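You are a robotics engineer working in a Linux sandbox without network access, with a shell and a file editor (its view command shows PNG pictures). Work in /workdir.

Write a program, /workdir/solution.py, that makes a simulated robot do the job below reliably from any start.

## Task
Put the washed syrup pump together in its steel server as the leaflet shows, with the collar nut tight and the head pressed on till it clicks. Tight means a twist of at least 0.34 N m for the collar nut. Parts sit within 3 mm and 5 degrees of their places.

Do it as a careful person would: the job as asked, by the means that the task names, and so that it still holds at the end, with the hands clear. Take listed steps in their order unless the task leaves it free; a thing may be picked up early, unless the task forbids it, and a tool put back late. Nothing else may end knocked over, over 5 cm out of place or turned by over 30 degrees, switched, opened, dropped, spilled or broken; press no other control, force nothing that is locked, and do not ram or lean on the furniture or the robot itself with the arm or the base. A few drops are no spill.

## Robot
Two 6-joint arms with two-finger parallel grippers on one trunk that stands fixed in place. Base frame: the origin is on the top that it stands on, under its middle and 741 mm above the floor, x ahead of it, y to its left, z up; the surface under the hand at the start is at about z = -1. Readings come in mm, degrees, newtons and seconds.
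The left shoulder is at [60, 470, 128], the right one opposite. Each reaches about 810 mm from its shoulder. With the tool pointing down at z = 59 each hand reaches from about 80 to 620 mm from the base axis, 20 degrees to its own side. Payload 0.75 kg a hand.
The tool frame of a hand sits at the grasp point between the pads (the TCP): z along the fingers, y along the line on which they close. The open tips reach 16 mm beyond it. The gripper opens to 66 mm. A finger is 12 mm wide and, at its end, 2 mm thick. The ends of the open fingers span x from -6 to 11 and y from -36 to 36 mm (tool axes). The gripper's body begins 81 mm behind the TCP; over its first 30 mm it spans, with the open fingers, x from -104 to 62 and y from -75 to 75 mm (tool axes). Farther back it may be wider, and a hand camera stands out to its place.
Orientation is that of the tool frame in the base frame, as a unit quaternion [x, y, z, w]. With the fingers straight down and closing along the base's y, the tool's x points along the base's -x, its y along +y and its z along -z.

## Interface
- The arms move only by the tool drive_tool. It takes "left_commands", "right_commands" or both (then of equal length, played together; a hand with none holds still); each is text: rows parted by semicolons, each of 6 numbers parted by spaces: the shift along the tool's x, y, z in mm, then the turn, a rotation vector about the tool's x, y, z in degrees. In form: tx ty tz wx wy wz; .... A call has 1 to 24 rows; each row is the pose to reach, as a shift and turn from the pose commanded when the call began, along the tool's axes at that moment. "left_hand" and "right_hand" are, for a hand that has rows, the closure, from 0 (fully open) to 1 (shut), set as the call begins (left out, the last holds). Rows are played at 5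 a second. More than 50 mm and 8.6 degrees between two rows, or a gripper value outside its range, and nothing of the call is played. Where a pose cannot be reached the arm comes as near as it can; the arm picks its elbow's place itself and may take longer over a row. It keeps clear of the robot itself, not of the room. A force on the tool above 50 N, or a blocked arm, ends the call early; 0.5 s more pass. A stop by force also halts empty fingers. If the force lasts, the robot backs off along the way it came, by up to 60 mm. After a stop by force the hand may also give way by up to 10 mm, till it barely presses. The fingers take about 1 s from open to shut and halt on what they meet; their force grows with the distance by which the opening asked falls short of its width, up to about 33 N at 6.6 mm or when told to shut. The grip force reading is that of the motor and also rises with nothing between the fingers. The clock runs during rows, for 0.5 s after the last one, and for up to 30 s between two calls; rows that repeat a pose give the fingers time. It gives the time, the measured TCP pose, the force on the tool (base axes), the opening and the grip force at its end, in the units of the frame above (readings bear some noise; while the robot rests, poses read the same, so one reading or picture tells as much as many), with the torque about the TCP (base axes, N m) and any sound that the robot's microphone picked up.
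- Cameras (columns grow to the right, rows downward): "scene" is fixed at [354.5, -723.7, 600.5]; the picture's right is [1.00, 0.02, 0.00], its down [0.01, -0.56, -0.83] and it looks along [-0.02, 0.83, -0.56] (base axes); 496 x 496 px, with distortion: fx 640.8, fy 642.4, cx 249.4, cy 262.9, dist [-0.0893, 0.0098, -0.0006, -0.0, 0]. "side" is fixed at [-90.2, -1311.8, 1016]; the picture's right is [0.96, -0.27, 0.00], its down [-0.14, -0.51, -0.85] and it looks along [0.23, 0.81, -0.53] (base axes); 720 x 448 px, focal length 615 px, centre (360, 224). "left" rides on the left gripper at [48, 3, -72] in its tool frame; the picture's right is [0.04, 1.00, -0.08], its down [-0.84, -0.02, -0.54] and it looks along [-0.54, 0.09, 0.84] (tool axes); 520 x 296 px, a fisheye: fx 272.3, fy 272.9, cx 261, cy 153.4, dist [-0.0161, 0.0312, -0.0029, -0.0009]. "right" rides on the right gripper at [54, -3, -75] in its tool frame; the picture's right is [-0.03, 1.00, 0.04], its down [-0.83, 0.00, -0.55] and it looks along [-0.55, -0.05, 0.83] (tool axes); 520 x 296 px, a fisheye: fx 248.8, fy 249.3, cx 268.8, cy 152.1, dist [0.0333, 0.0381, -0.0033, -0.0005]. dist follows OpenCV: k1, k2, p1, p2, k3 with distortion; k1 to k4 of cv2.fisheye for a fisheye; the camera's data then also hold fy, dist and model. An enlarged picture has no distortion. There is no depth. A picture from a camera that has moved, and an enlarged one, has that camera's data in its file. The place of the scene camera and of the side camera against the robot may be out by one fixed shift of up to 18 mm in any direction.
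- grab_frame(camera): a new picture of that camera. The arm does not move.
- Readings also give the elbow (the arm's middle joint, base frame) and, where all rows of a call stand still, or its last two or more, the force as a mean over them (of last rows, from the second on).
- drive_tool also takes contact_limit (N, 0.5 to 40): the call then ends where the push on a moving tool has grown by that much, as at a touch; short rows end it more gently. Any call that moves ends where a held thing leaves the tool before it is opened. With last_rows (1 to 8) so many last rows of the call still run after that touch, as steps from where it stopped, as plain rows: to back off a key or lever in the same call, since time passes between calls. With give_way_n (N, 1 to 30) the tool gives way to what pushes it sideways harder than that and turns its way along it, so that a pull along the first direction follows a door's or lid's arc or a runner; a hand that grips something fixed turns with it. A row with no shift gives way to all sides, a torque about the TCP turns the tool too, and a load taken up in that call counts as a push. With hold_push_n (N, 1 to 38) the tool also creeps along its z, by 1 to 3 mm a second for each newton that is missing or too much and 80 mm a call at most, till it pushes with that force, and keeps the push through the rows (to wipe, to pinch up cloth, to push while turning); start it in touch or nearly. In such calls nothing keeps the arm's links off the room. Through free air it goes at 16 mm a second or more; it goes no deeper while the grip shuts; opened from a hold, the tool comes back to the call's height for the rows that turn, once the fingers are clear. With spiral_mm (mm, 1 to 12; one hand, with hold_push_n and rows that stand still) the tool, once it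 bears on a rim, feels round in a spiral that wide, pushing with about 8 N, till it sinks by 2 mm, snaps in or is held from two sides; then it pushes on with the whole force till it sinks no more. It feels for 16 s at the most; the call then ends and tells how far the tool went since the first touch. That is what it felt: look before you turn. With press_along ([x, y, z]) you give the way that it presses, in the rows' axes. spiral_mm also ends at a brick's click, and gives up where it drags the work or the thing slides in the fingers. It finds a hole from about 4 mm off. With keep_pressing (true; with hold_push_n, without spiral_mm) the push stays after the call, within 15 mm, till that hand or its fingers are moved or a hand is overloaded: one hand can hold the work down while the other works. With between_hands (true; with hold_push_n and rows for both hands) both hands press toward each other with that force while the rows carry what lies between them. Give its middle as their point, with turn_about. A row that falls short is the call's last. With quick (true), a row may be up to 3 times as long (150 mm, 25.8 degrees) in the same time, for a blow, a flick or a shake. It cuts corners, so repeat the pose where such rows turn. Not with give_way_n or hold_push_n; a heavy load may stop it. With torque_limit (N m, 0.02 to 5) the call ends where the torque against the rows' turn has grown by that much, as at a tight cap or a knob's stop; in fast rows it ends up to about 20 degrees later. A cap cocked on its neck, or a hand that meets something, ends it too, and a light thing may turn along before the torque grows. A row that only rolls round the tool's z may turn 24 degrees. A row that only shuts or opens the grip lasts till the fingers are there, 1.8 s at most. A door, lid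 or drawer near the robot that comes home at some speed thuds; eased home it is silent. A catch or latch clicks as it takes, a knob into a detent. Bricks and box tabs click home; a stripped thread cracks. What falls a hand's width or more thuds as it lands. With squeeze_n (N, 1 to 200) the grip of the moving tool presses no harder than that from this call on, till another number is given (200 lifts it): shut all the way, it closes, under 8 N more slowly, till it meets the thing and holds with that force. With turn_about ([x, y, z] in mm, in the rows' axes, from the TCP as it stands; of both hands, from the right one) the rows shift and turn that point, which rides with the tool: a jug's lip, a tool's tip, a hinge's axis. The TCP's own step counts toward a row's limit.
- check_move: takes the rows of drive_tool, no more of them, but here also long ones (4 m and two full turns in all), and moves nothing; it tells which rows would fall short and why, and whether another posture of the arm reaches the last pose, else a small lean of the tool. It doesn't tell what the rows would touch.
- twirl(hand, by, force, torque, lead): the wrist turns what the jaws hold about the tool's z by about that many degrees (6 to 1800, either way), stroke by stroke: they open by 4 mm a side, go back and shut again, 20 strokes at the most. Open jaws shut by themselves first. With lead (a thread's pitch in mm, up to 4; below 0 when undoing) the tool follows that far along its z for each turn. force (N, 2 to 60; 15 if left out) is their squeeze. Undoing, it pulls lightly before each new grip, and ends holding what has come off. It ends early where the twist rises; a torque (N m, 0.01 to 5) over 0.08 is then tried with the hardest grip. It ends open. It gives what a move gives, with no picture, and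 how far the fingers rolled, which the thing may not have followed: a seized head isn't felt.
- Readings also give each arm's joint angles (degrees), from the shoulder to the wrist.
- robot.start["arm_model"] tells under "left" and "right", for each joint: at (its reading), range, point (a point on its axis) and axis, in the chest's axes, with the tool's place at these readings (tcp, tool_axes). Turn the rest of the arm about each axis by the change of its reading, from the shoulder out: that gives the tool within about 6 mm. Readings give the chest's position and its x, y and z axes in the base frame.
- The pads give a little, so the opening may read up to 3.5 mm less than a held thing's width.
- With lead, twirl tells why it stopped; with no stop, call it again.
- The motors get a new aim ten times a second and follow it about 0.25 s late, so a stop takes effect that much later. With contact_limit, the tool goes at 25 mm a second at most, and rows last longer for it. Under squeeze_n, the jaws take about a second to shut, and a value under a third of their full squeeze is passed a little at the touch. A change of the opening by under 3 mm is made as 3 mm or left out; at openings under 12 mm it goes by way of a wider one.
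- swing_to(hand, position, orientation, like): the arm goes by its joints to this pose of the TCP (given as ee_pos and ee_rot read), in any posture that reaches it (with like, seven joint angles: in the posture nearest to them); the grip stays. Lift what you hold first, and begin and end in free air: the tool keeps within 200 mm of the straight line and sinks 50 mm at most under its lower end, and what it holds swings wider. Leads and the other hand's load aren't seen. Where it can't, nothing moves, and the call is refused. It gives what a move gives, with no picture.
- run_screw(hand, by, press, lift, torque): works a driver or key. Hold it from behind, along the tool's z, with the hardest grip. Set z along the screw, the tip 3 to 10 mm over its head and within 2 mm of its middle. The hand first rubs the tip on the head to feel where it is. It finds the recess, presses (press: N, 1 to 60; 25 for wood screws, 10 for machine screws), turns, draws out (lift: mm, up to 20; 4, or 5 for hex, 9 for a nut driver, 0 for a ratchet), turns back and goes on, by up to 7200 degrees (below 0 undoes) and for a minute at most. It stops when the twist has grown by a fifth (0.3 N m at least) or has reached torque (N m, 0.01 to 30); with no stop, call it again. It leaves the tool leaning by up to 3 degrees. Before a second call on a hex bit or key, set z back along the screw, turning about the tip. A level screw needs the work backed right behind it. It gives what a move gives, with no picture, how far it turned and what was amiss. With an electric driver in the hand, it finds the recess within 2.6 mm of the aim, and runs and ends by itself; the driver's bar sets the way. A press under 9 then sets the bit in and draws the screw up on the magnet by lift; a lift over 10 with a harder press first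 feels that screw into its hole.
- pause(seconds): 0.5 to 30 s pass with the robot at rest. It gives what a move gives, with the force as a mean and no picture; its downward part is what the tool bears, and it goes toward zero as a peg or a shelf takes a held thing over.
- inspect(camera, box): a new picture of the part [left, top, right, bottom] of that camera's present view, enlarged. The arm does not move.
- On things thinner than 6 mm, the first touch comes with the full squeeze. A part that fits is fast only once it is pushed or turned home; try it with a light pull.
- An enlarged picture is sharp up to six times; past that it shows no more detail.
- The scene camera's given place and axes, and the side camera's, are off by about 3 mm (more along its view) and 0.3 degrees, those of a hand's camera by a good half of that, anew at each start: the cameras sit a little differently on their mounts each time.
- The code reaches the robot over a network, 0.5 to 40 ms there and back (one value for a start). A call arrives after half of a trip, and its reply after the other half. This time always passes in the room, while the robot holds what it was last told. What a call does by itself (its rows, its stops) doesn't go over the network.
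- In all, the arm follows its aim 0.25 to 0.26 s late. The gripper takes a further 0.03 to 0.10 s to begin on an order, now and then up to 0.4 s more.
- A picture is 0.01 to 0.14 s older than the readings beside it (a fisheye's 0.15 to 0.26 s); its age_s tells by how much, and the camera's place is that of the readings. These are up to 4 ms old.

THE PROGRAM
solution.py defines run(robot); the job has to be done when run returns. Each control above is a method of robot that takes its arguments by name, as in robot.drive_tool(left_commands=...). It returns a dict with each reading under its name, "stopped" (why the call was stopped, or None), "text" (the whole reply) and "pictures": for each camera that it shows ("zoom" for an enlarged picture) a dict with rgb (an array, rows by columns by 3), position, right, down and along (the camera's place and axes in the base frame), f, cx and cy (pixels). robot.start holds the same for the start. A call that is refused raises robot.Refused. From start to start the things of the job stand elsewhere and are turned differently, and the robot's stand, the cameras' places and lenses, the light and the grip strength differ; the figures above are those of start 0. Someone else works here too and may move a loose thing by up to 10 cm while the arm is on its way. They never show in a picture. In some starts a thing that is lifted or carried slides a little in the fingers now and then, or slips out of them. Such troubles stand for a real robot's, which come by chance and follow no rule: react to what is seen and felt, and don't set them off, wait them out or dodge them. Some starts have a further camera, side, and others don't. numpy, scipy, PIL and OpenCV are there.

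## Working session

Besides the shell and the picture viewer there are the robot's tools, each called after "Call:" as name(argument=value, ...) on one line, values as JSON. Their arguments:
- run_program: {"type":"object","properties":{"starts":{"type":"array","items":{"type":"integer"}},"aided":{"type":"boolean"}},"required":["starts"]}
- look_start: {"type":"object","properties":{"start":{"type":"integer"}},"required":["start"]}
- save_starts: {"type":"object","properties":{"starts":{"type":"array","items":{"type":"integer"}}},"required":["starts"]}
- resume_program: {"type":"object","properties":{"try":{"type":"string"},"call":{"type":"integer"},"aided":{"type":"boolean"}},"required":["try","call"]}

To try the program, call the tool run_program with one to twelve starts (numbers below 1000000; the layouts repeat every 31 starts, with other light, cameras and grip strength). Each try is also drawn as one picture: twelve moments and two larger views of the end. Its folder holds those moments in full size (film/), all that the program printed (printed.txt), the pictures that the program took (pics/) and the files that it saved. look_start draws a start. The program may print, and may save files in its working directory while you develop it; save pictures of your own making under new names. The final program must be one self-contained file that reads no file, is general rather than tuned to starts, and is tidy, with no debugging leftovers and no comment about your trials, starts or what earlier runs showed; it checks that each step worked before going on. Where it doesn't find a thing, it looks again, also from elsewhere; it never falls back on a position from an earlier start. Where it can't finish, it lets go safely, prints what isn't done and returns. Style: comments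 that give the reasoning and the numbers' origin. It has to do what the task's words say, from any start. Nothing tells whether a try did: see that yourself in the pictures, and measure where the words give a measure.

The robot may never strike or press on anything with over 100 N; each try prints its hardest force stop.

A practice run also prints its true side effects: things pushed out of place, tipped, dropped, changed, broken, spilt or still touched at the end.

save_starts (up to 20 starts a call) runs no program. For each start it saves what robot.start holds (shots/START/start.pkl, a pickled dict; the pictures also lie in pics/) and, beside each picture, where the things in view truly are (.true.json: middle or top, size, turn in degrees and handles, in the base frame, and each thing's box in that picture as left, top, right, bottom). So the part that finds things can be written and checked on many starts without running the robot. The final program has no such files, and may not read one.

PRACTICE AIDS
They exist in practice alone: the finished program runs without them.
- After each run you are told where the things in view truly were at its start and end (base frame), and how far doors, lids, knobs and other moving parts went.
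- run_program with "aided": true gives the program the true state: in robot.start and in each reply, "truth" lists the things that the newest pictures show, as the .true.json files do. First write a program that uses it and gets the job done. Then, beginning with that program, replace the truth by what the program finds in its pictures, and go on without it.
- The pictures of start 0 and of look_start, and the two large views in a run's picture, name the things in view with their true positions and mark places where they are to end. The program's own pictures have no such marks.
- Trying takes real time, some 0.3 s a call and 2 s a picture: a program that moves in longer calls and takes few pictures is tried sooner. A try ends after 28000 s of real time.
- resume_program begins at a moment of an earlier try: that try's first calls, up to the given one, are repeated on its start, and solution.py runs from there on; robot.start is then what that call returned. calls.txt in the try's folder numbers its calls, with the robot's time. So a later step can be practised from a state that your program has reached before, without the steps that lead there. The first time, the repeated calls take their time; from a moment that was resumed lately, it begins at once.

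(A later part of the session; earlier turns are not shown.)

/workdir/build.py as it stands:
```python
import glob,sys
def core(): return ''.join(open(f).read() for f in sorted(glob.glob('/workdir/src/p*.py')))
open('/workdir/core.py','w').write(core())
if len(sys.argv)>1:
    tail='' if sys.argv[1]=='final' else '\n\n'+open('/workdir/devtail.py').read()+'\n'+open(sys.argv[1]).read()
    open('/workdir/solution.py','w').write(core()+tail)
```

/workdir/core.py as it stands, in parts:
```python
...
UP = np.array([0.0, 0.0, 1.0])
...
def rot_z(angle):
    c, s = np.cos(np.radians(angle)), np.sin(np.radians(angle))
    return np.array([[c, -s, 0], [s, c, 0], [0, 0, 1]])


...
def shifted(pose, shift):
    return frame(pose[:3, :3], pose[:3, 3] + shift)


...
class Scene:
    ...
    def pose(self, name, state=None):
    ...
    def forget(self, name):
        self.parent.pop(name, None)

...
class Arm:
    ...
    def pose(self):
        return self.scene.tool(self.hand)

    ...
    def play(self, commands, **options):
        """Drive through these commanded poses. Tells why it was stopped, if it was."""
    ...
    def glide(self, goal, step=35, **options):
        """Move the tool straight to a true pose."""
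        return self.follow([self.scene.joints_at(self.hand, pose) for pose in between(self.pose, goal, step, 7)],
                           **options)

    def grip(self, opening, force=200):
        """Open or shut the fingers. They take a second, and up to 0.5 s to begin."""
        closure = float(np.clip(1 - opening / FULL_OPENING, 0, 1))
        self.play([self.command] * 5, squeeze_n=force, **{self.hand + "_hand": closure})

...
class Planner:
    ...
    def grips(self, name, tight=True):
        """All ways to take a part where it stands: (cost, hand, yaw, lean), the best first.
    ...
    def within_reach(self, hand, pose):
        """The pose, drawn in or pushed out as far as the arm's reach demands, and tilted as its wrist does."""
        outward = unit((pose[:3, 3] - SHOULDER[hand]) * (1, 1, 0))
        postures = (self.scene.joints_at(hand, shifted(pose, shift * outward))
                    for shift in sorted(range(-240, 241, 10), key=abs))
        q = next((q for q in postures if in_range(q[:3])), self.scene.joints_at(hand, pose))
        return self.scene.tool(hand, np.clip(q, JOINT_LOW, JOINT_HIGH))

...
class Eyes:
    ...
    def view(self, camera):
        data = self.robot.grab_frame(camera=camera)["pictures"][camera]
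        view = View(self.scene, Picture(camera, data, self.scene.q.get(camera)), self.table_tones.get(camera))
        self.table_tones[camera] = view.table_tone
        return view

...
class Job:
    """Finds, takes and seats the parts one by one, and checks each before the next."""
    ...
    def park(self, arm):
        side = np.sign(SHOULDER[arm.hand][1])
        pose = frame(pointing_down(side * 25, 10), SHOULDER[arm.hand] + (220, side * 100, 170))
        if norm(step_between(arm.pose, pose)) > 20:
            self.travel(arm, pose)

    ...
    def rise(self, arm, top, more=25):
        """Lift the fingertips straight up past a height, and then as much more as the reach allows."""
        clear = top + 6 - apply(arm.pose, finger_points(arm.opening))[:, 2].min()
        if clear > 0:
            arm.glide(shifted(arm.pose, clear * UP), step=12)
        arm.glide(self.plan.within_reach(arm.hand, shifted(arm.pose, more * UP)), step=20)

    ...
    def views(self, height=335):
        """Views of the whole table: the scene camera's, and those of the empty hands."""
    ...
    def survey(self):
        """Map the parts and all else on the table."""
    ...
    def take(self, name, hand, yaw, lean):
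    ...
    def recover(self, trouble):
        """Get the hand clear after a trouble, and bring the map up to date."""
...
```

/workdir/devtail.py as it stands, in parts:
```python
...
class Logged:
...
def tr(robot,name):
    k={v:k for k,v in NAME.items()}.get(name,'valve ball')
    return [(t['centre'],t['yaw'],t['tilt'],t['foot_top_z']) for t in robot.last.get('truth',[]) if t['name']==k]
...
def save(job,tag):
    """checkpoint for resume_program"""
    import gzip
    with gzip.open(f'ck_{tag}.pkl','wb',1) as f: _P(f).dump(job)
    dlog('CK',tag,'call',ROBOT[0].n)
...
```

Call:
run_program(starts=[62,66,69,72,78], aided=true)

```text
start 62: the program crashed; ended at 146 s after 99 calls; force stops 0; side effects: pump plunger is still touched; picture: runs/038_start62/film.png
truly, at the start (base frame, mm): syrup server middle [210.0, -220.0, 48.0], turned 172.0 degrees; server lid middle [376.0, 213.0, 14.0], turned 129.0 degrees; pump cylinder middle [425.0, -15.0, 49.0], turned 98.0 degrees; valve ball middle [278.0, 126.0, 6.0], turned 143.0 degrees; pump spring middle [514.0, 163.0, 21.0], turned 98.0 degrees; pump plunger middle [325.0, 95.0, 50.0], turned 1.0 degrees; portion ring middle [374.0, -103.0, 6.0], turned -32.0 degrees; valve ball middle [211.0, -37.0, 6.0], turned 92.0 degrees; collar nut middle [409.0, -187.0, 10.0], turned -19.0 degrees; pump head middle [151.0, 29.0, 14.0], turned -66.0 degrees; ball rest middle [291.0, -3.0, 3.0], turned -94.0 degrees; scrap tray middle [335.0, -402.0, 9.0], turned -107.0 degrees; leaflet middle [652.0, 49.0, 123.0], turned -87.0 degrees; letter tile middle [293.0, 342.0, 6.0], turned -58.0 degrees; letter tile middle [206.0, 345.0, 6.0], turned -100.0 degrees; leaflet middle [598.0, -491.0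, 123.0], turned -119.0 degrees
truly, at the end (base frame, mm): syrup server middle [210.0, -220.0, 48.0], turned 172.0 degrees; server lid middle [376.0, 213.0, 14.0], turned 129.0 degrees; pump cylinder middle [505.0, -16.0, 19.0], turned 89.0 degrees; valve ball middle [278.0, 126.0, 6.0], turned 143.0 degrees; pump spring middle [514.0, 163.0, 21.0], turned 98.0 degrees; pump plunger middle [325.0, 95.0, 50.0], turned 1.0 degrees; portion ring middle [374.0, -103.0, 6.0], turned -32.0 degrees; valve ball middle [211.0, -37.0, 6.0], turned 92.0 degrees; collar nut middle [409.0, -187.0, 10.0], turned -19.0 degrees; pump head middle [151.0, 29.0, 14.0], turned -66.0 degrees; ball rest middle [291.0, -3.0, 3.0], turned -94.0 degrees; letter tile middle [293.0, 342.0, 6.0], turned -58.0 degrees; letter tile middle [206.0, 345.0, 6.0], turned -100.0 degrees; leaflet middle [652.0, 49.0, 123.0], turned -87.0 degrees; letter tile middle [385.0, 403.0, 6.0], turned 25.0 degrees; letter tile middle [221.0, 407.0, 6.0], turned -1.0 degrees
cylinder [451. -26.  47.] [([505.0, -16.0, 19.0], 88)] [([505.0, -16.0, 19.0], 88)]
Traceback (most recent call last):
  File "solution.py", line 2525, in run
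    job.take(name,*ways[0][1:]);arm=job.arm
    ~~~~~~~~^^^^^^^^^^^^^^^^^^^
  File "solution.py", line 2476, in g
    try: r=f(self,*a,**k)
           ~^^^^^^^^^^^^^
  File "solution.py", line 1931, in take
    if not self.entered(name):
           ~~~~~~~~~~~~^^^^^^
  File "solution.py", line 1884, in entered
    offset = self.scene.pose(name)[:3, 3] - self.plan.entry_place(name)
                                            ~~~~~~~~~~~~~~~~~~~~~^^^^^^
  File "solution.py", line 1200, in entry_place
    return self.scene.points(seat.mouth, shape_of(seat.mouth).height * UP) + (above - seat.lip) * UP
           ~~~~~~~~~~~~~~~~~^^^^^^^^^^^^^^^^^^^^^^^^^^^^^^^^^^^^^^^^^^^^^^
  File "solution.py", line 635, in points
    return apply(self.pose(name), self.scale * np.asarray(points, float))
                 ~~~~~~~~~^^^^^^
  File "solution.py", line 627, in pose
    pose, parent = self.relative(name, state), self.parent[name]
                                               ~~~~~~~~~~~^^^^^^
KeyError: 'cylinder'

start 66: the program crashed; ended at 164 s after 111 calls; force stops 0; side effects: pump spring is still touched; picture: runs/038_start66/film.png
truly, at the start (base frame, mm): syrup server middle [467.0, 324.0, 46.0], turned -102.0 degrees; server lid middle [310.0, 309.0, 13.0], turned -94.0 degrees; pump cylinder middle [370.0, 46.0, 47.0], turned -44.0 degrees; valve ball middle [437.0, 95.0, 5.0], turned 127.0 degrees; pump spring middle [391.0, 212.0, 20.0], turned 90.0 degrees; pump plunger middle [249.0, -18.0, 48.0], turned 64.0 degrees; portion ring middle [202.0, 167.0, 6.0], turned -61.0 degrees; valve ball middle [440.0, -13.0, 5.0], turned -160.0 degrees; collar nut middle [441.0, -79.0, 10.0], turned 29.0 degrees; pump head middle [294.0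, 169.0, 13.0], turned 49.0 degrees; leaflet middle [535.0, -428.0, 142.0], turned -92.0 degrees; scrap tray middle [195.0, -275.0, 10.0], turned -108.0 degrees; letter tile middle [337.0, 422.0, 5.0], turned -55.0 degrees; letter tile middle [208.0, 447.0, 5.0], turned -146.0 degrees; letter tile middle [343.0, 503.0, 5.0], turned -104.0 degrees; letter tile middle [254.0, 520.0, 5.0], turned -1.0 degrees
truly, at the end (base frame, mm): syrup server middle [467.0, 324.0, 46.0], turned -102.0 degrees; server lid middle [310.0, 309.0, 13.0], turned -94.0 degrees; pump cylinder middle [381.0, -122.0, 17.0], turned -48.0 degrees; valve ball middle [437.0, 95.0, 5.0], turned 127.0 degrees; pump spring middle [391.0, 214.0, 20.0], turned 90.0 degrees; pump plunger middle [226.0, -24.0, 48.0], turned 28.0 degrees; portion ring middle [202.0, 167.0, 6.0], turned -61.0 degrees; valve ball middle [440.0, -13.0, 5.0], turned -160.0 degrees; collar nut middle [444.0, -78.0, 10.0], turned 30.0 degrees; pump head middle [294.0, 169.0, 13.0], turned 49.0 degrees; ball rest middle [277.0, 70.0, 3.0], turned -122.0 degrees; letter tile middle [337.0, 422.0, 5.0], turned -55.0 degrees; letter tile middle [343.0, 503.0, 5.0], turned -104.0 degrees; letter tile middle [208.0, 447.0, 5.0], turned -146.0 degrees; letter tile middle [454.0, 506.0, 5.0], turned 22.0 degrees; leaflet middle [678.0, 78.0, 142.0], turned -91.0 degrees
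cylinder [355.   1.  95.] [([381.0, -122.0, 17.0], 88)] [([381.0, -122.0, 17.0], 88)]
plunger the plunger was moved
Traceback (most recent call last):
  File "solution.py", line 2525, in run
    job.take(name,*ways[0][1:]);arm=job.arm
    ~~~~~~~~^^^^^^^^^^^^^^^^^^^
  File "solution.py", line 2476, in g
    try: r=f(self,*a,**k)
           ~^^^^^^^^^^^^^
  File "solution.py", line 1931, in take
    if not self.entered(name):
           ~~~~~~~~~~~~^^^^^^
  File "solution.py", line 1884, in entered
    offset = self.scene.pose(name)[:3, 3] - self.plan.entry_place(name)
                                            ~~~~~~~~~~~~~~~~~~~~~^^^^^^
  File "solution.py", line 1200, in entry_place
    return self.scene.points(seat.mouth, shape_of(seat.mouth).height * UP) + (above - seat.lip) * UP
           ~~~~~~~~~~~~~~~~~^^^^^^^^^^^^^^^^^^^^^^^^^^^^^^^^^^^^^^^^^^^^^^
  File "solution.py", line 635, in points
    return apply(self.pose(name), self.scale * np.asarray(points, float))
                 ~~~~~~~~~^^^^^^
  File "solution.py", line 627, in pose
    pose, parent = self.relative(name, state), self.parent[name]
                                               ~~~~~~~~~~~^^^^^^
KeyError: 'cylinder'

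start 69: the program crashed; ended at 148 s after 98 calls; force stops 0; side effects: pump plunger is still touched; picture: runs/038_start69/film.png
truly, at the start (base frame, mm): syrup server middle [455.0, -27.0, 40.0], turned 98.0 degrees; server lid middle [509.0, 223.0, 6.0], turned 3.0 degrees; pump cylinder middle [242.0, 12.0, 41.0], turned 86.0 degrees; valve ball middle [150.0, -122.0, -3.0], turned -43.0 degrees; pump spring middle [361.0, 166.0, 13.0], turned 149.0 degrees; pump plunger middle [319.0, -352.0, 42.0], turned 157.0 degrees; portion ring middle [469.0, -343.0, -2.0], turned 4.0 degrees; valve ball middle [430.0, -160.0, -3.0], turned -134.0 degrees; collar nut middle [307.0, -79.0, 2.0], turned -79.0 degrees; pump head middle [342.0, -182.0, 6.0], turned 161.0 degrees; ball rest middle [221.0, -77.0, -5.0], turned -112.0 degrees; letter tile middle [309.0, 217.0, -2.0], turned -87.0 degrees; letter tile middle [170.0, 265.0, -2.0], turned -130.0 degrees; leaflet middle [646.0, -133.0, 133.0], turned -88.0 degrees; letter tile middle [377.0, 336.0, -2.0], turned 4.0 degrees; letter tile middle [265.0, 339.0, -2.0], turned -108.0 degrees
truly, at the end (base frame, mm): syrup server middle [455.0, -27.0, 40.0], turned 98.0 degrees; server lid middle [509.0, 223.0, 6.0], turned 3.0 degrees; pump cylinder middle [194.0, 95.0, 11.0], turned 35.0 degrees; valve ball middle [150.0, -122.0, -3.0], turned -43.0 degrees; pump spring middle [361.0, 166.0, 13.0], turned 149.0 degrees; pump plunger middle [319.0, -352.0, 42.0], turned 157.0 degrees; portion ring middle [469.0, -343.0, -2.0], turned 4.0 degrees; valve ball middle [430.0, -160.0, -3.0], turned -134.0 degrees; collar nut middle [307.0, -79.0, 2.0], turned -79.0 degrees; pump head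 middle [342.0, -182.0, 6.0], turned 161.0 degrees; scrap tray middle [263.0, -469.0, 2.0], turned -116.0 degrees; ball rest middle [221.0, -77.0, -5.0], turned -112.0 degrees; letter board middle [344.0, 641.0, 0.0], turned -97.0 degrees; leaflet middle [519.0, -603.0, 133.0], turned -91.0 degrees; letter tile middle [272.0, 411.0, -2.0], turned -120.0 degrees; letter tile middle [352.0, 406.0, -2.0], turned -71.0 degrees
cylinder [220.  24.  69.] [([194.0, 95.0, 11.0], 88)] [([194.0, 95.0, 11.0], 88)]
Traceback (most recent call last):
  File "solution.py", line 2525, in run
    job.take(name,*ways[0][1:]);arm=job.arm
    ~~~~~~~~^^^^^^^^^^^^^^^^^^^
  File "solution.py", line 2476, in g
    try: r=f(self,*a,**k)
           ~^^^^^^^^^^^^^
  File "solution.py", line 1931, in take
    if not self.entered(name):
           ~~~~~~~~~~~~^^^^^^
  File "solution.py", line 1884, in entered
    offset = self.scene.pose(name)[:3, 3] - self.plan.entry_place(name)
                                            ~~~~~~~~~~~~~~~~~~~~~^^^^^^
  File "solution.py", line 1200, in entry_place
    return self.scene.points(seat.mouth, shape_of(seat.mouth).height * UP) + (above - seat.lip) * UP
           ~~~~~~~~~~~~~~~~~^^^^^^^^^^^^^^^^^^^^^^^^^^^^^^^^^^^^^^^^^^^^^^
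  File "solution.py", line 635, in points
    return apply(self.pose(name), self.scale * np.asarray(points, float))
                 ~~~~~~~~~^^^^^^
  File "solution.py", line 627, in pose
    pose, parent = self.relative(name, state), self.parent[name]
                                               ~~~~~~~~~~~^^^^^^
KeyError: 'cylinder'

start 72: the program crashed; ended at 133 s after 116 calls; force stops 0; side effects: pump plunger is still touched; picture: runs/038_start72/film.png
truly, at the start (base frame, mm): syrup server middle [389.0, -122.0, 48.0], turned 111.0 degrees; server lid middle [299.0, 75.0, 14.0], turned 7.0 degrees; pump cylinder middle [463.0, -6.0, 49.0], turned -97.0 degrees; valve ball middle [504.0, -53.0, 6.0], turned -90.0 degrees; pump spring middle [518.0, 106.0, 21.0], turned -102.0 degrees; pump plunger middle [235.0, -181.0, 50.0], turned 107.0 degrees; portion ring middle [454.0, -345.0, 6.0], turned -2.0 degrees; valve ball middle [494.0, 71.0, 6.0], turned -45.0 degrees; collar nut middle [423.0, -241.0, 11.0], turned -9.0 degrees; pump head middle [249.0, -286.0, 14.0], turned -12.0 degrees; letter board middle [292.0, 645.0, 8.0], turned -73.0 degrees; letter tile middle [428.0, 447.0, 6.0], turned -112.0 degrees; scrap tray middle [298.0, -407.0, 10.0], turned -143.0 degrees; letter tile middle [344.0, 418.0, 6.0], turned -62.0 degrees; ball rest middle [268.0, -87.0, 3.0], turned -83.0 degrees; letter tile middle [375.0, 348.0, 6.0], turned -4.0 degrees
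truly, at the end (base frame, mm): syrup server middle [389.0, -122.0, 48.0], turned 111.0 degrees; server lid middle [299.0, 75.0, 14.0], turned 7.0 degrees; pump cylinder middle [403.0, -7.0, 19.0], turned -95.0 degrees; valve ball middle [504.0, -53.0, 6.0], turned -90.0 degrees; pump spring middle [518.0, 106.0, 21.0], turned -102.0 degrees; pump plunger middle [235.0, -182.0, 50.0], turned 107.0 degrees; portion ring middle [454.0, -345.0, 6.0], turned -2.0 degrees; valve ball middle [494.0, 71.0, 6.0], turned -45.0 degrees; collar nut middle [423.0, -241.0, 11.0], turned -9.0 degrees; pump head middle [249.0, -286.0, 14.0], turned -12.0 degrees; ball rest middle [268.0, -87.0, 3.0], turned -83.0 degrees; scrap tray middle [298.0, -407.0, 10.0], turned -143.0 degrees; letter board middle [292.0, 645.0, 8.0], turned -73.0 degrees; letter tile middle [344.0, 418.0, 6.0], turned -62.0 degrees; letter tile middle [181.0, 406.0, 6.0], turned -77.0 degrees; letter tile middle [428.0, 447.0, 6.0], turned -112.0 degrees
cylinder [478. -37.  54.] [([403.0, -7.0, 19.0], 88)] [([403.0, -7.0, 19.0], 88)]
Traceback (most recent call last):
  File "solution.py", line 2525, in run
    job.take(name,*ways[0][1:]);arm=job.arm
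    ~~~~~~~~^^^^^^^^^^^^^^^^^^^
  File "solution.py", line 2476, in g
    try: r=f(self,*a,**k)
           ~^^^^^^^^^^^^^
  File "solution.py", line 1931, in take
    if not self.entered(name):
           ~~~~~~~~~~~~^^^^^^
  File "solution.py", line 1884, in entered
    offset = self.scene.pose(name)[:3, 3] - self.plan.entry_place(name)
                                            ~~~~~~~~~~~~~~~~~~~~~^^^^^^
  File "solution.py", line 1200, in entry_place
    return self.scene.points(seat.mouth, shape_of(seat.mouth).height * UP) + (above - seat.lip) * UP
           ~~~~~~~~~~~~~~~~~^^^^^^^^^^^^^^^^^^^^^^^^^^^^^^^^^^^^^^^^^^^^^^
  File "solution.py", line 635, in points
    return apply(self.pose(name), self.scale * np.asarray(points, float))
                 ~~~~~~~~~^^^^^^
  File "solution.py", line 627, in pose
    pose, parent = self.relative(name, state), self.parent[name]
                                               ~~~~~~~~~~~^^^^^^
KeyError: 'cylinder'

start 78: the program crashed; ended at 134 s after 98 calls; force stops 0; side effects: pump plunger is still touched; picture: runs/038_start78/film.png
truly, at the start (base frame, mm): syrup server middle [393.0, 36.0, 45.0], turned 13.0 degrees; server lid middle [320.0, 348.0, 12.0], turned 25.0 degrees; pump cylinder middle [210.0, 317.0, 46.0], turned 134.0 degrees; valve ball middle [348.0, 195.0, 3.0], turned 153.0 degrees; pump spring middle [308.0, 191.0, 18.0], turned 129.0 degrees; pump plunger middle [480.0, 174.0, 47.0], turned 109.0 degrees; portion ring middle [148.0, 94.0, 4.0], turned -136.0 degrees; valve ball middle [538.0, 325.0, 3.0], turned -118.0 degrees; collar nut middle [304.0, -53.0, 8.0], turned 29.0 degrees; pump head middle [468.0, -123.0, 12.0], turned 80.0 degrees; leaflet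 middle [575.0, -388.0, 120.0], turned -124.0 degrees; scrap tray middle [271.0, -264.0, 7.0], turned -92.0 degrees; letter tile middle [377.0, 494.0, 4.0], turned 50.0 degrees; letter tile middle [221.0, 430.0, 4.0], turned -52.0 degrees; letter tile middle [289.0, 491.0, 4.0], turned -101.0 degrees; letter tile middle [461.0, 557.0, 4.0], turned -78.0 degrees
truly, at the end (base frame, mm): syrup server middle [393.0, 36.0, 45.0], turned 13.0 degrees; server lid middle [320.0, 348.0, 12.0], turned 25.0 degrees; pump cylinder middle [181.0, 415.0, 16.0], turned 168.0 degrees; valve ball middle [348.0, 195.0, 3.0], turned 153.0 degrees; pump spring middle [308.0, 191.0, 18.0], turned 129.0 degrees; pump plunger middle [480.0, 174.0, 47.0], turned 109.0 degrees; portion ring middle [148.0, 94.0, 4.0], turned -136.0 degrees; valve ball middle [538.0, 325.0, 3.0], turned -118.0 degrees; collar nut middle [304.0, -53.0, 8.0], turned 29.0 degrees; pump head middle [468.0, -123.0, 12.0], turned 80.0 degrees; leaflet middle [679.0, 84.0, 120.0], turned -90.0 degrees; ball rest middle [241.0, 109.0, 1.0], turned -87.0 degrees; letter tile middle [377.0, 494.0, 4.0], turned 50.0 degrees; letter tile middle [224.0, 432.0, 4.0], turned -52.0 degrees; letter tile middle [289.0, 491.0, 4.0], turned -101.0 degrees; letter tile middle [461.0, 557.0, 4.0], turned -78.0 degrees
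cylinder [226. 338. 135.] [([181.0, 415.0, 16.0], 88)] [([181.0, 415.0, 16.0], 88)]
Traceback (most recent call last):
  File "solution.py", line 2525, in run
    job.take(name,*ways[0][1:]);arm=job.arm
    ~~~~~~~~^^^^^^^^^^^^^^^^^^^
  File "solution.py", line 2476, in g
    try: r=f(self,*a,**k)
           ~^^^^^^^^^^^^^
  File "solution.py", line 1931, in take
    if not self.entered(name):
           ~~~~~~~~~~~~^^^^^^
  File "solution.py", line 1884, in entered
    offset = self.scene.pose(name)[:3, 3] - self.plan.entry_place(name)
                                            ~~~~~~~~~~~~~~~~~~~~~^^^^^^
  File "solution.py", line 1200, in entry_place
    return self.scene.points(seat.mouth, shape_of(seat.mouth).height * UP) + (above - seat.lip) * UP
           ~~~~~~~~~~~~~~~~~^^^^^^^^^^^^^^^^^^^^^^^^^^^^^^^^^^^^^^^^^^^^^^
  File "solution.py", line 635, in points
    return apply(self.pose(name), self.scale * np.asarray(points, float))
                 ~~~~~~~~~^^^^^^
  File "solution.py", line 627, in pose
    pose, parent = self.relative(name, state), self.parent[name]
                                               ~~~~~~~~~~~^^^^^^
KeyError: 'cylinder'
```

```bash
cd /workdir && rm -rf runs/038_* && cat > e13.py <<'E'
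Job.entered=lambda s,n:False
def run(robot):
  try:
    R=Logged(robot);job=Job(R);job.survey();sc=job.scene
    rng=np.random.default_rng(int(abs(robot.start['left_ee_pos'][0])*10))
    for name in ('head','inlet ball','ring','nut','spring','plunger','cylinder'):
      for again in range(2):
        try:
            ways=job.plan.grips(name)
            if not ways: break
            job.take(name,*ways[0][1:]);arm=job.arm
            up=rng.uniform(20,150)
            arm.glide(job.plan.within_reach(arm.hand,shifted(arm.pose,up*UP)))
            side=rot_z(rng.uniform(0,360))@(25,0,0)
            o=min(66,arm.opening+8)
            arm.play([shifted(arm.command,side*k/3) for k in (1,2,3,3,3,3,3,3)],**{arm.hand+'_hand':1-o/66})
            was=sc.pose(name)[:3,3];sc.forget(name)
            arm.grip(66);job.rise(arm,sc.table,max(0,300-arm.pose[2,3]));job.eyes.view(arm.hand);a=tr(R,name);job.park(arm);job.eyes.view('scene');b=tr(R,name)
            print(name,np.round(was),[(np.round(c).astype(int).tolist(),t,f) for c,y,t,f in (b or a)],'' if not a or not b or a[0][0]==b[0][0] else 'moving');break
        except Trouble as e:
            job.recover(e)
    save(job,'dropped')
    for v in job.views(): pass
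  except Exception as e: print(repr(e))
E
python3 build.py e13.py
```

```text
(no output)
```

Call:
run_program(starts=[62,66,69,72,78], aided=true)

```text
start 62: the program ran to its end; ended at 414 s after 270 calls; force stops 0; side effects: none; picture: runs/039_start62/film.png
truly, at the start (base frame, mm): syrup server middle [210.0, -220.0, 48.0], turned 172.0 degrees; server lid middle [376.0, 213.0, 14.0], turned 129.0 degrees; pump cylinder middle [425.0, -15.0, 49.0], turned 98.0 degrees; valve ball middle [278.0, 126.0, 6.0], turned 143.0 degrees; pump spring middle [514.0, 163.0, 21.0], turned 98.0 degrees; pump plunger middle [325.0, 95.0, 50.0], turned 1.0 degrees; portion ring middle [374.0, -103.0, 6.0], turned -32.0 degrees; valve ball middle [211.0, -37.0, 6.0], turned 92.0 degrees; collar nut middle [409.0, -187.0, 10.0], turned -19.0 degrees; pump head middle [151.0, 29.0, 14.0], turned -66.0 degrees; ball rest middle [291.0, -3.0, 3.0], turned -94.0 degrees; scrap tray middle [335.0, -402.0, 9.0], turned -107.0 degrees; leaflet middle [652.0, 49.0, 123.0], turned -87.0 degrees; letter tile middle [293.0, 342.0, 6.0], turned -58.0 degrees; letter tile middle [206.0, 345.0, 6.0], turned -100.0 degrees; leaflet middle [598.0, -491.0, 123.0], turned -119.0 degrees
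truly, at the end (base frame, mm): syrup server middle [210.0, -220.0, 48.0], turned 172.0 degrees; server lid middle [376.0, 213.0, 14.0], turned 129.0 degrees; pump cylinder middle [485.0, -121.0, 19.0], turned 34.0 degrees; valve ball middle [194.0, 119.0, 6.0], turned 137.0 degrees; pump spring middle [451.0, 104.0, 11.0], turned 151.0 degrees; pump plunger middle [236.0, 171.0, 11.0], turned -7.0 degrees; portion ring middle [324.0, 26.0, 6.0], turned 59.0 degrees; valve ball middle [211.0, -37.0, 6.0], turned 92.0 degrees; collar nut middle [456.0, -220.0, 10.0], turned -55.0 degrees; pump head middle [168.0, 24.0, 14.0], turned -28.0 degrees; letter tile middle [204.0, 482.0, 6.0], turned -95.0 degrees; letter tile middle [342.0, 465.0, 6.0], turned -128.0 degrees; letter board middle [338.0, 704.0, 8.0], turned -87.0 degrees; letter tile middle [416.0, 483.0, 6.0], turned -82.0 degrees; letter tile middle [221.0, 407.0, 6.0], turned -1.0 degrees; letter tile middle [385.0, 403.0, 6.0], turned 25.0 degrees
head [200.  29.  49.] [([168, 24, 14], 69, [-20.0, 49.0])] 
inlet ball [302. 126. 182.] [([277, 128, 6], 1, [-1.0, 12.0]), ([211, -37, 6], 0, [-1.0, 12.0])] 
ring [379. -79. 188.] [([324, 26, 6], 180, [-1.0, 13.0])] 
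nut [ 436. -195.  149.] [([456, -216, 10], 0, [-1.0, 22.0])] 
spring [530. 186.  93.] [([451, 104, 11], 90, [-6.0, 29.0])] 
plunger [319.  70. 129.] [([236, 171, 11], 93, [-10.0, 32.0])] 
cylinder [425. -56. 157.] [([485, -121, 19], 88, [-13.0, 51.0])]

start 66: the program ran to its end; ended at 431 s after 292 calls; force stops 0; side effects: none; picture: runs/039_start66/film.png
truly, at the start (base frame, mm): syrup server middle [467.0, 324.0, 46.0], turned -102.0 degrees; server lid middle [310.0, 309.0, 13.0], turned -94.0 degrees; pump cylinder middle [370.0, 46.0, 47.0], turned -44.0 degrees; valve ball middle [437.0, 95.0, 5.0], turned 127.0 degrees; pump spring middle [391.0, 212.0, 20.0], turned 90.0 degrees; pump plunger middle [249.0, -18.0, 48.0], turned 64.0 degrees; portion ring middle [202.0, 167.0, 6.0], turned -61.0 degrees; valve ball middle [440.0, -13.0, 5.0], turned -160.0 degrees; collar nut middle [441.0, -79.0, 10.0], turned 29.0 degrees; pump head middle [294.0, 169.0, 13.0], turned 49.0 degrees; leaflet middle [535.0, -428.0, 142.0], turned -92.0 degrees; scrap tray middle [195.0, -275.0, 10.0], turned -108.0 degrees; letter tile middle [337.0, 422.0, 5.0], turned -55.0 degrees; letter tile middle [208.0, 447.0, 5.0], turned -146.0 degrees; letter tile middle [343.0, 503.0, 5.0], turned -104.0 degrees; letter tile middle [254.0, 520.0, 5.0], turned -1.0 degrees
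truly, at the end (base frame, mm): syrup server middle [467.0, 324.0, 46.0], turned -102.0 degrees; server lid middle [310.0, 309.0, 13.0], turned -94.0 degrees; pump cylinder middle [385.0, -38.0, 18.0], turned 8.0 degrees; pump spring middle [402.0, 186.0, 11.0], turned 25.0 degrees; pump plunger middle [300.0, 33.0, 10.0], turned 146.0 degrees; portion ring middle [112.0, 75.0, 6.0], turned -135.0 degrees; collar nut middle [444.0, -75.0, 10.0], turned 24.0 degrees; pump head middle [151.0, 138.0, 13.0], turned 97.0 degrees; letter tile middle [250.0, 612.0, 5.0], turned -70.0 degrees; letter tile middle [254.0, 520.0, 5.0], turned -1.0 degrees; letter tile middle [343.0, 503.0, 5.0], turned -104.0 degrees; letter tile middle [415.0, 609.0, 5.0], turned -48.0 degrees; letter tile middle [208.0, 447.0, 5.0], turned -146.0 degrees; letter tile middle [337.0, 422.0, 5.0], turned -55.0 degrees; scrap tray middle [195.0, -275.0, 10.0], turned -108.0 degrees; letter tile middle [454.0, 506.0, 5.0], turned 22.0 degrees
head [269. 160. 120.] [([151, 138, 13], 180, [-1.0, 27.0])] 
inlet ball [435.  -8. 101.] [([437, 95, 5], 0, [-1.0, 11.0]), ([439, -14, 5], 5, [-2.0, 12.0])] 
#114 None TROUBLE the ring is not where it was
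ring [116.  71.  73.] [([112, 75, 6], 0, [-1.0, 12.0])] 
nut [ 443. -106.  177.] [([444, -75, 10], 0, [-1.0, 21.0])] 
spring [381. 181.  75.] [([402, 186, 11], 90, [-5.0, 26.0])] 
plunger [224. -16.  74.] [([300, 33, 10], 93, [-9.0, 29.0])] 
cylinder [370.  47.  76.] [([385, -38, 18], 88, [-13.0, 49.0])]

start 69: the program ran to its end; ended at 400 s after 263 calls; force stops 0; side effects: none; picture: runs/039_start69/film.png
truly, at the start (base frame, mm): syrup server middle [455.0, -27.0, 40.0], turned 98.0 degrees; server lid middle [509.0, 223.0, 6.0], turned 3.0 degrees; pump cylinder middle [242.0, 12.0, 41.0], turned 86.0 degrees; valve ball middle [150.0, -122.0, -3.0], turned -43.0 degrees; pump spring middle [361.0, 166.0, 13.0], turned 149.0 degrees; pump plunger middle [319.0, -352.0, 42.0], turned 157.0 degrees; portion ring middle [469.0, -343.0, -2.0], turned 4.0 degrees; valve ball middle [430.0, -160.0, -3.0], turned -134.0 degrees; collar nut middle [307.0, -79.0, 2.0], turned -79.0 degrees; pump head middle [342.0, -182.0, 6.0], turned 161.0 degrees; ball rest middle [221.0, -77.0, -5.0], turned -112.0 degrees; letter tile middle [309.0, 217.0, -2.0], turned -87.0 degrees; letter tile middle [170.0, 265.0, -2.0], turned -130.0 degrees; leaflet middle [646.0, -133.0, 133.0], turned -88.0 degrees; letter tile middle [377.0, 336.0, -2.0], turned 4.0 degrees; letter tile middle [265.0, 339.0, -2.0], turned -108.0 degrees
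truly, at the end (base frame, mm): syrup server middle [455.0, -27.0, 40.0], turned 98.0 degrees; server lid middle [509.0, 223.0, 6.0], turned 3.0 degrees; pump cylinder middle [137.0, -35.0, 11.0], turned 113.0 degrees; valve ball middle [150.0, -122.0, -3.0], turned -43.0 degrees; pump spring middle [406.0, 237.0, 3.0], turned 146.0 degrees; pump plunger middle [401.0, -415.0, 2.0], turned 175.0 degrees; portion ring middle [474.0, -340.0, -2.0], turned -4.0 degrees; valve ball middle [434.0, -159.0, -3.0], turned -134.0 degrees; collar nut middle [315.0, -97.0, 2.0], turned -71.0 degrees; pump head middle [158.0, -225.0, 6.0], turned -135.0 degrees; letter board middle [344.0, 641.0, 0.0], turned -97.0 degrees; letter tile middle [272.0, 411.0, -2.0], turned -120.0 degrees; letter tile middle [352.0, 406.0, -2.0], turned -71.0 degrees; ball rest middle [221.0, -77.0, -5.0], turned -112.0 degrees; letter tile middle [265.0, 339.0, -2.0], turned -108.0 degrees; letter tile middle [179.0, 341.0, -2.0], turned -18.0 degrees
head [ 317. -186.   71.] [([158, -225, 6], 0, [-9.0, 20.0])] 
inlet ball [ 414. -146.   60.] [([150, -122, -3], 0, [-9.0, 4.0]), ([434, -159, -3], 4, [-10.0, 4.0])] 
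ring [ 461. -359.  165.] [([474, -340, -2], 0, [-9.0, 5.0])] 
nut [304. -54.  58.] [([315, -97, 2], 0, [-9.0, 14.0])] 
spring [381. 173. 118.] [([406, 237, 3], 90, [-9.0, 15.0])] 
plunger [ 338. -366.  116.] [([401, -415, 2], 93, [-19.0, 24.0])] 
cylinder [248.  34. 126.] [([137, -35, 11], 88, [-20.0, 42.0])]

start 72: the program ran to its end; ended at 396 s after 279 calls; force stops 0; side effects: none; picture: runs/039_start72/film.png
truly, at the start (base frame, mm): syrup server middle [389.0, -122.0, 48.0], turned 111.0 degrees; server lid middle [299.0, 75.0, 14.0], turned 7.0 degrees; pump cylinder middle [463.0, -6.0, 49.0], turned -97.0 degrees; valve ball middle [504.0, -53.0, 6.0], turned -90.0 degrees; pump spring middle [518.0, 106.0, 21.0], turned -102.0 degrees; pump plunger middle [235.0, -181.0, 50.0], turned 107.0 degrees; portion ring middle [454.0, -345.0, 6.0], turned -2.0 degrees; valve ball middle [494.0, 71.0, 6.0], turned -45.0 degrees; collar nut middle [423.0, -241.0, 11.0], turned -9.0 degrees; pump head middle [249.0, -286.0, 14.0], turned -12.0 degrees; letter board middle [292.0, 645.0, 8.0], turned -73.0 degrees; letter tile middle [428.0, 447.0, 6.0], turned -112.0 degrees; scrap tray middle [298.0, -407.0, 10.0], turned -143.0 degrees; letter tile middle [344.0, 418.0, 6.0], turned -62.0 degrees; ball rest middle [268.0, -87.0, 3.0], turned -83.0 degrees; letter tile middle [375.0, 348.0, 6.0], turned -4.0 degrees
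truly, at the end (base frame, mm): syrup server middle [389.0, -122.0, 48.0], turned 111.0 degrees; server lid middle [299.0, 75.0, 14.0], turned 7.0 degrees; pump cylinder middle [478.0, -96.0, 19.0], turned -149.0 degrees; valve ball middle [504.0, -53.0, 6.0], turned -90.0 degrees; pump spring middle [509.0, 146.0, 11.0], turned 152.0 degrees; pump plunger middle [134.0, -136.0, 11.0], turned 63.0 degrees; portion ring middle [453.0, -366.0, 6.0], turned -22.0 degrees; valve ball middle [481.0, 86.0, 6.0], turned -44.0 degrees; collar nut middle [467.0, -237.0, 11.0], turned -160.0 degrees; pump head middle [248.0, -271.0, 14.0], turned 0.0 degrees; letter board middle [292.0, 645.0, 8.0], turned -73.0 degrees; letter tile middle [344.0, 418.0, 6.0], turned -62.0 degrees; letter tile middle [181.0, 406.0, 6.0], turned -77.0 degrees; letter tile middle [428.0, 447.0, 6.0], turned -112.0 degrees; ball rest middle [268.0, -87.0, 3.0], turned -83.0 degrees; letter tile middle [285.0, 348.0, 6.0], turned -39.0 degrees
head [ 269. -286.   80.] [([248, -271, 14], 0, [-1.0, 29.0])] 
inlet ball [484.  64. 141.] [([504, -53, 6], 0, [-1.0, 12.0]), ([481, 86, 6], 2, [-1.0, 12.0])] 
ring [ 459. -374.  158.] [([453, -366, 6], 180, [-1.0, 13.0])] 
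nut [ 408. -263.  140.] [([467, -237, 11], 180, [-1.0, 22.0])] 
spring [522. 125.  80.] [([509, 146, 11], 90, [-6.0, 29.0])] 
plunger [ 253. -202.   79.] [([134, -136, 11], 93, [-11.0, 33.0])] 
cylinder [456. -30. 135.] [([478, -96, 19], 88, [-13.0, 51.0])]

start 78: the program ran to its end; ended at 386 s after 268 calls; force stops 0; side effects: none; picture: runs/039_start78/film.png
truly, at the start (base frame, mm): syrup server middle [393.0, 36.0, 45.0], turned 13.0 degrees; server lid middle [320.0, 348.0, 12.0], turned 25.0 degrees; pump cylinder middle [210.0, 317.0, 46.0], turned 134.0 degrees; valve ball middle [348.0, 195.0, 3.0], turned 153.0 degrees; pump spring middle [308.0, 191.0, 18.0], turned 129.0 degrees; pump plunger middle [480.0, 174.0, 47.0], turned 109.0 degrees; portion ring middle [148.0, 94.0, 4.0], turned -136.0 degrees; valve ball middle [538.0, 325.0, 3.0], turned -118.0 degrees; collar nut middle [304.0, -53.0, 8.0], turned 29.0 degrees; pump head middle [468.0, -123.0, 12.0], turned 80.0 degrees; leaflet middle [575.0, -388.0, 120.0], turned -124.0 degrees; scrap tray middle [271.0, -264.0, 7.0], turned -92.0 degrees; letter tile middle [377.0, 494.0, 4.0], turned 50.0 degrees; letter tile middle [221.0, 430.0, 4.0], turned -52.0 degrees; letter tile middle [289.0, 491.0, 4.0], turned -101.0 degrees; letter tile middle [461.0, 557.0, 4.0], turned -78.0 degrees
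truly, at the end (base frame, mm): syrup server middle [393.0, 36.0, 45.0], turned 13.0 degrees; server lid middle [320.0, 348.0, 12.0], turned 25.0 degrees; pump cylinder middle [218.0, 176.0, 16.0], turned -110.0 degrees; pump spring middle [335.0, 205.0, 9.0], turned 121.0 degrees; pump plunger middle [481.0, 175.0, 47.0], turned 107.0 degrees; portion ring middle [147.0, 92.0, 4.0], turned -135.0 degrees; collar nut middle [307.0, -56.0, 8.0], turned 27.0 degrees; pump head middle [358.0, -165.0, 12.0], turned -99.0 degrees; letter tile middle [281.0, 564.0, 4.0], turned -70.0 degrees; letter tile middle [324.0, 626.0, 4.0], turned -91.0 degrees; letter tile middle [289.0, 491.0, 4.0], turned -101.0 degrees; letter tile middle [219.0, 625.0, 4.0], turned -89.0 degrees; letter tile middle [184.0, 520.0, 4.0], turned 51.0 degrees; letter tile middle [377.0, 494.0, 4.0], turned 50.0 degrees; letter tile middle [221.0, 430.0, 4.0], turned -52.0 degrees; letter tile middle [435.0, 613.0, 4.0], turned -91.0 degrees
head [ 456. -101.  156.] [([358, -165, 12], 0, [-3.0, 26.0])] 
inlet ball [338. 173. 116.] [([348, 196, 3], 5, [-4.0, 10.0]), ([538, 325, 3], 0, [-3.0, 10.0])] 
ring [170.  79.  65.] [([147, 92, 4], 0, [-3.0, 11.0])] 
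nut [314. -35. 176.] [([307, -56, 8], 180, [-3.0, 19.0])] 
spring [300. 213. 125.] [([335, 205, 9], 90, [-8.0, 26.0])] 
plunger [502. 184.  82.] [([481, 175, 47], 0, [-3.0, 97.0])] 
cylinder [227. 336.  97.] [([218, 176, 16], 88, [-10.0, 42.0])]
```

```bash
cd /workdir && ls runs/039_start62/pics | tail -12; cat mont.py; cd runs/039_start62/pics && python3 /workdir/mont.py 3 520 $(ls *.png | tail -11 | sed -n '1p;3p;4p;5p;6p;10p') ; ls /workdir/m.png m.png 2>/dev/null
```

```text
289_left.json
289_left.png
295_right.json
295_right.png
298_right.json
298_right.png
302_right.json
302_right.png
305_right.json
305_right.png
308_right.json
308_right.png
import sys
from PIL import Image, ImageDraw
def mont(files,cols,out='/workdir/m.png',size=None,label=False):
    ims=[Image.open(f).convert('RGB') if isinstance(f,str) else Image.fromarray(f) for f in files]
    if size: ims=[m.resize((size,int(m.height*size/m.width)),Image.LANCZOS) for m in ims]
    w=max(m.width for m in ims);h=max(m.height for m in ims)
    W=Image.new('RGB',(w*cols,h*((len(ims)+cols-1)//cols)))
    d=ImageDraw.Draw(W)
    for i,m in enumerate(ims):
        W.paste(m,((i%cols)*w,(i//cols)*h))
        if label: d.text(((i%cols)*w+3,(i//cols)*h+3),label[i] if isinstance(label,list) else files[i][-40:],fill=(255,255,0))
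    W.save(out)
if __name__=='__main__':
    mont(sys.argv[3:],int(sys.argv[1]),size=int(sys.argv[2]) or None,label=True)
/workdir/m.png
```

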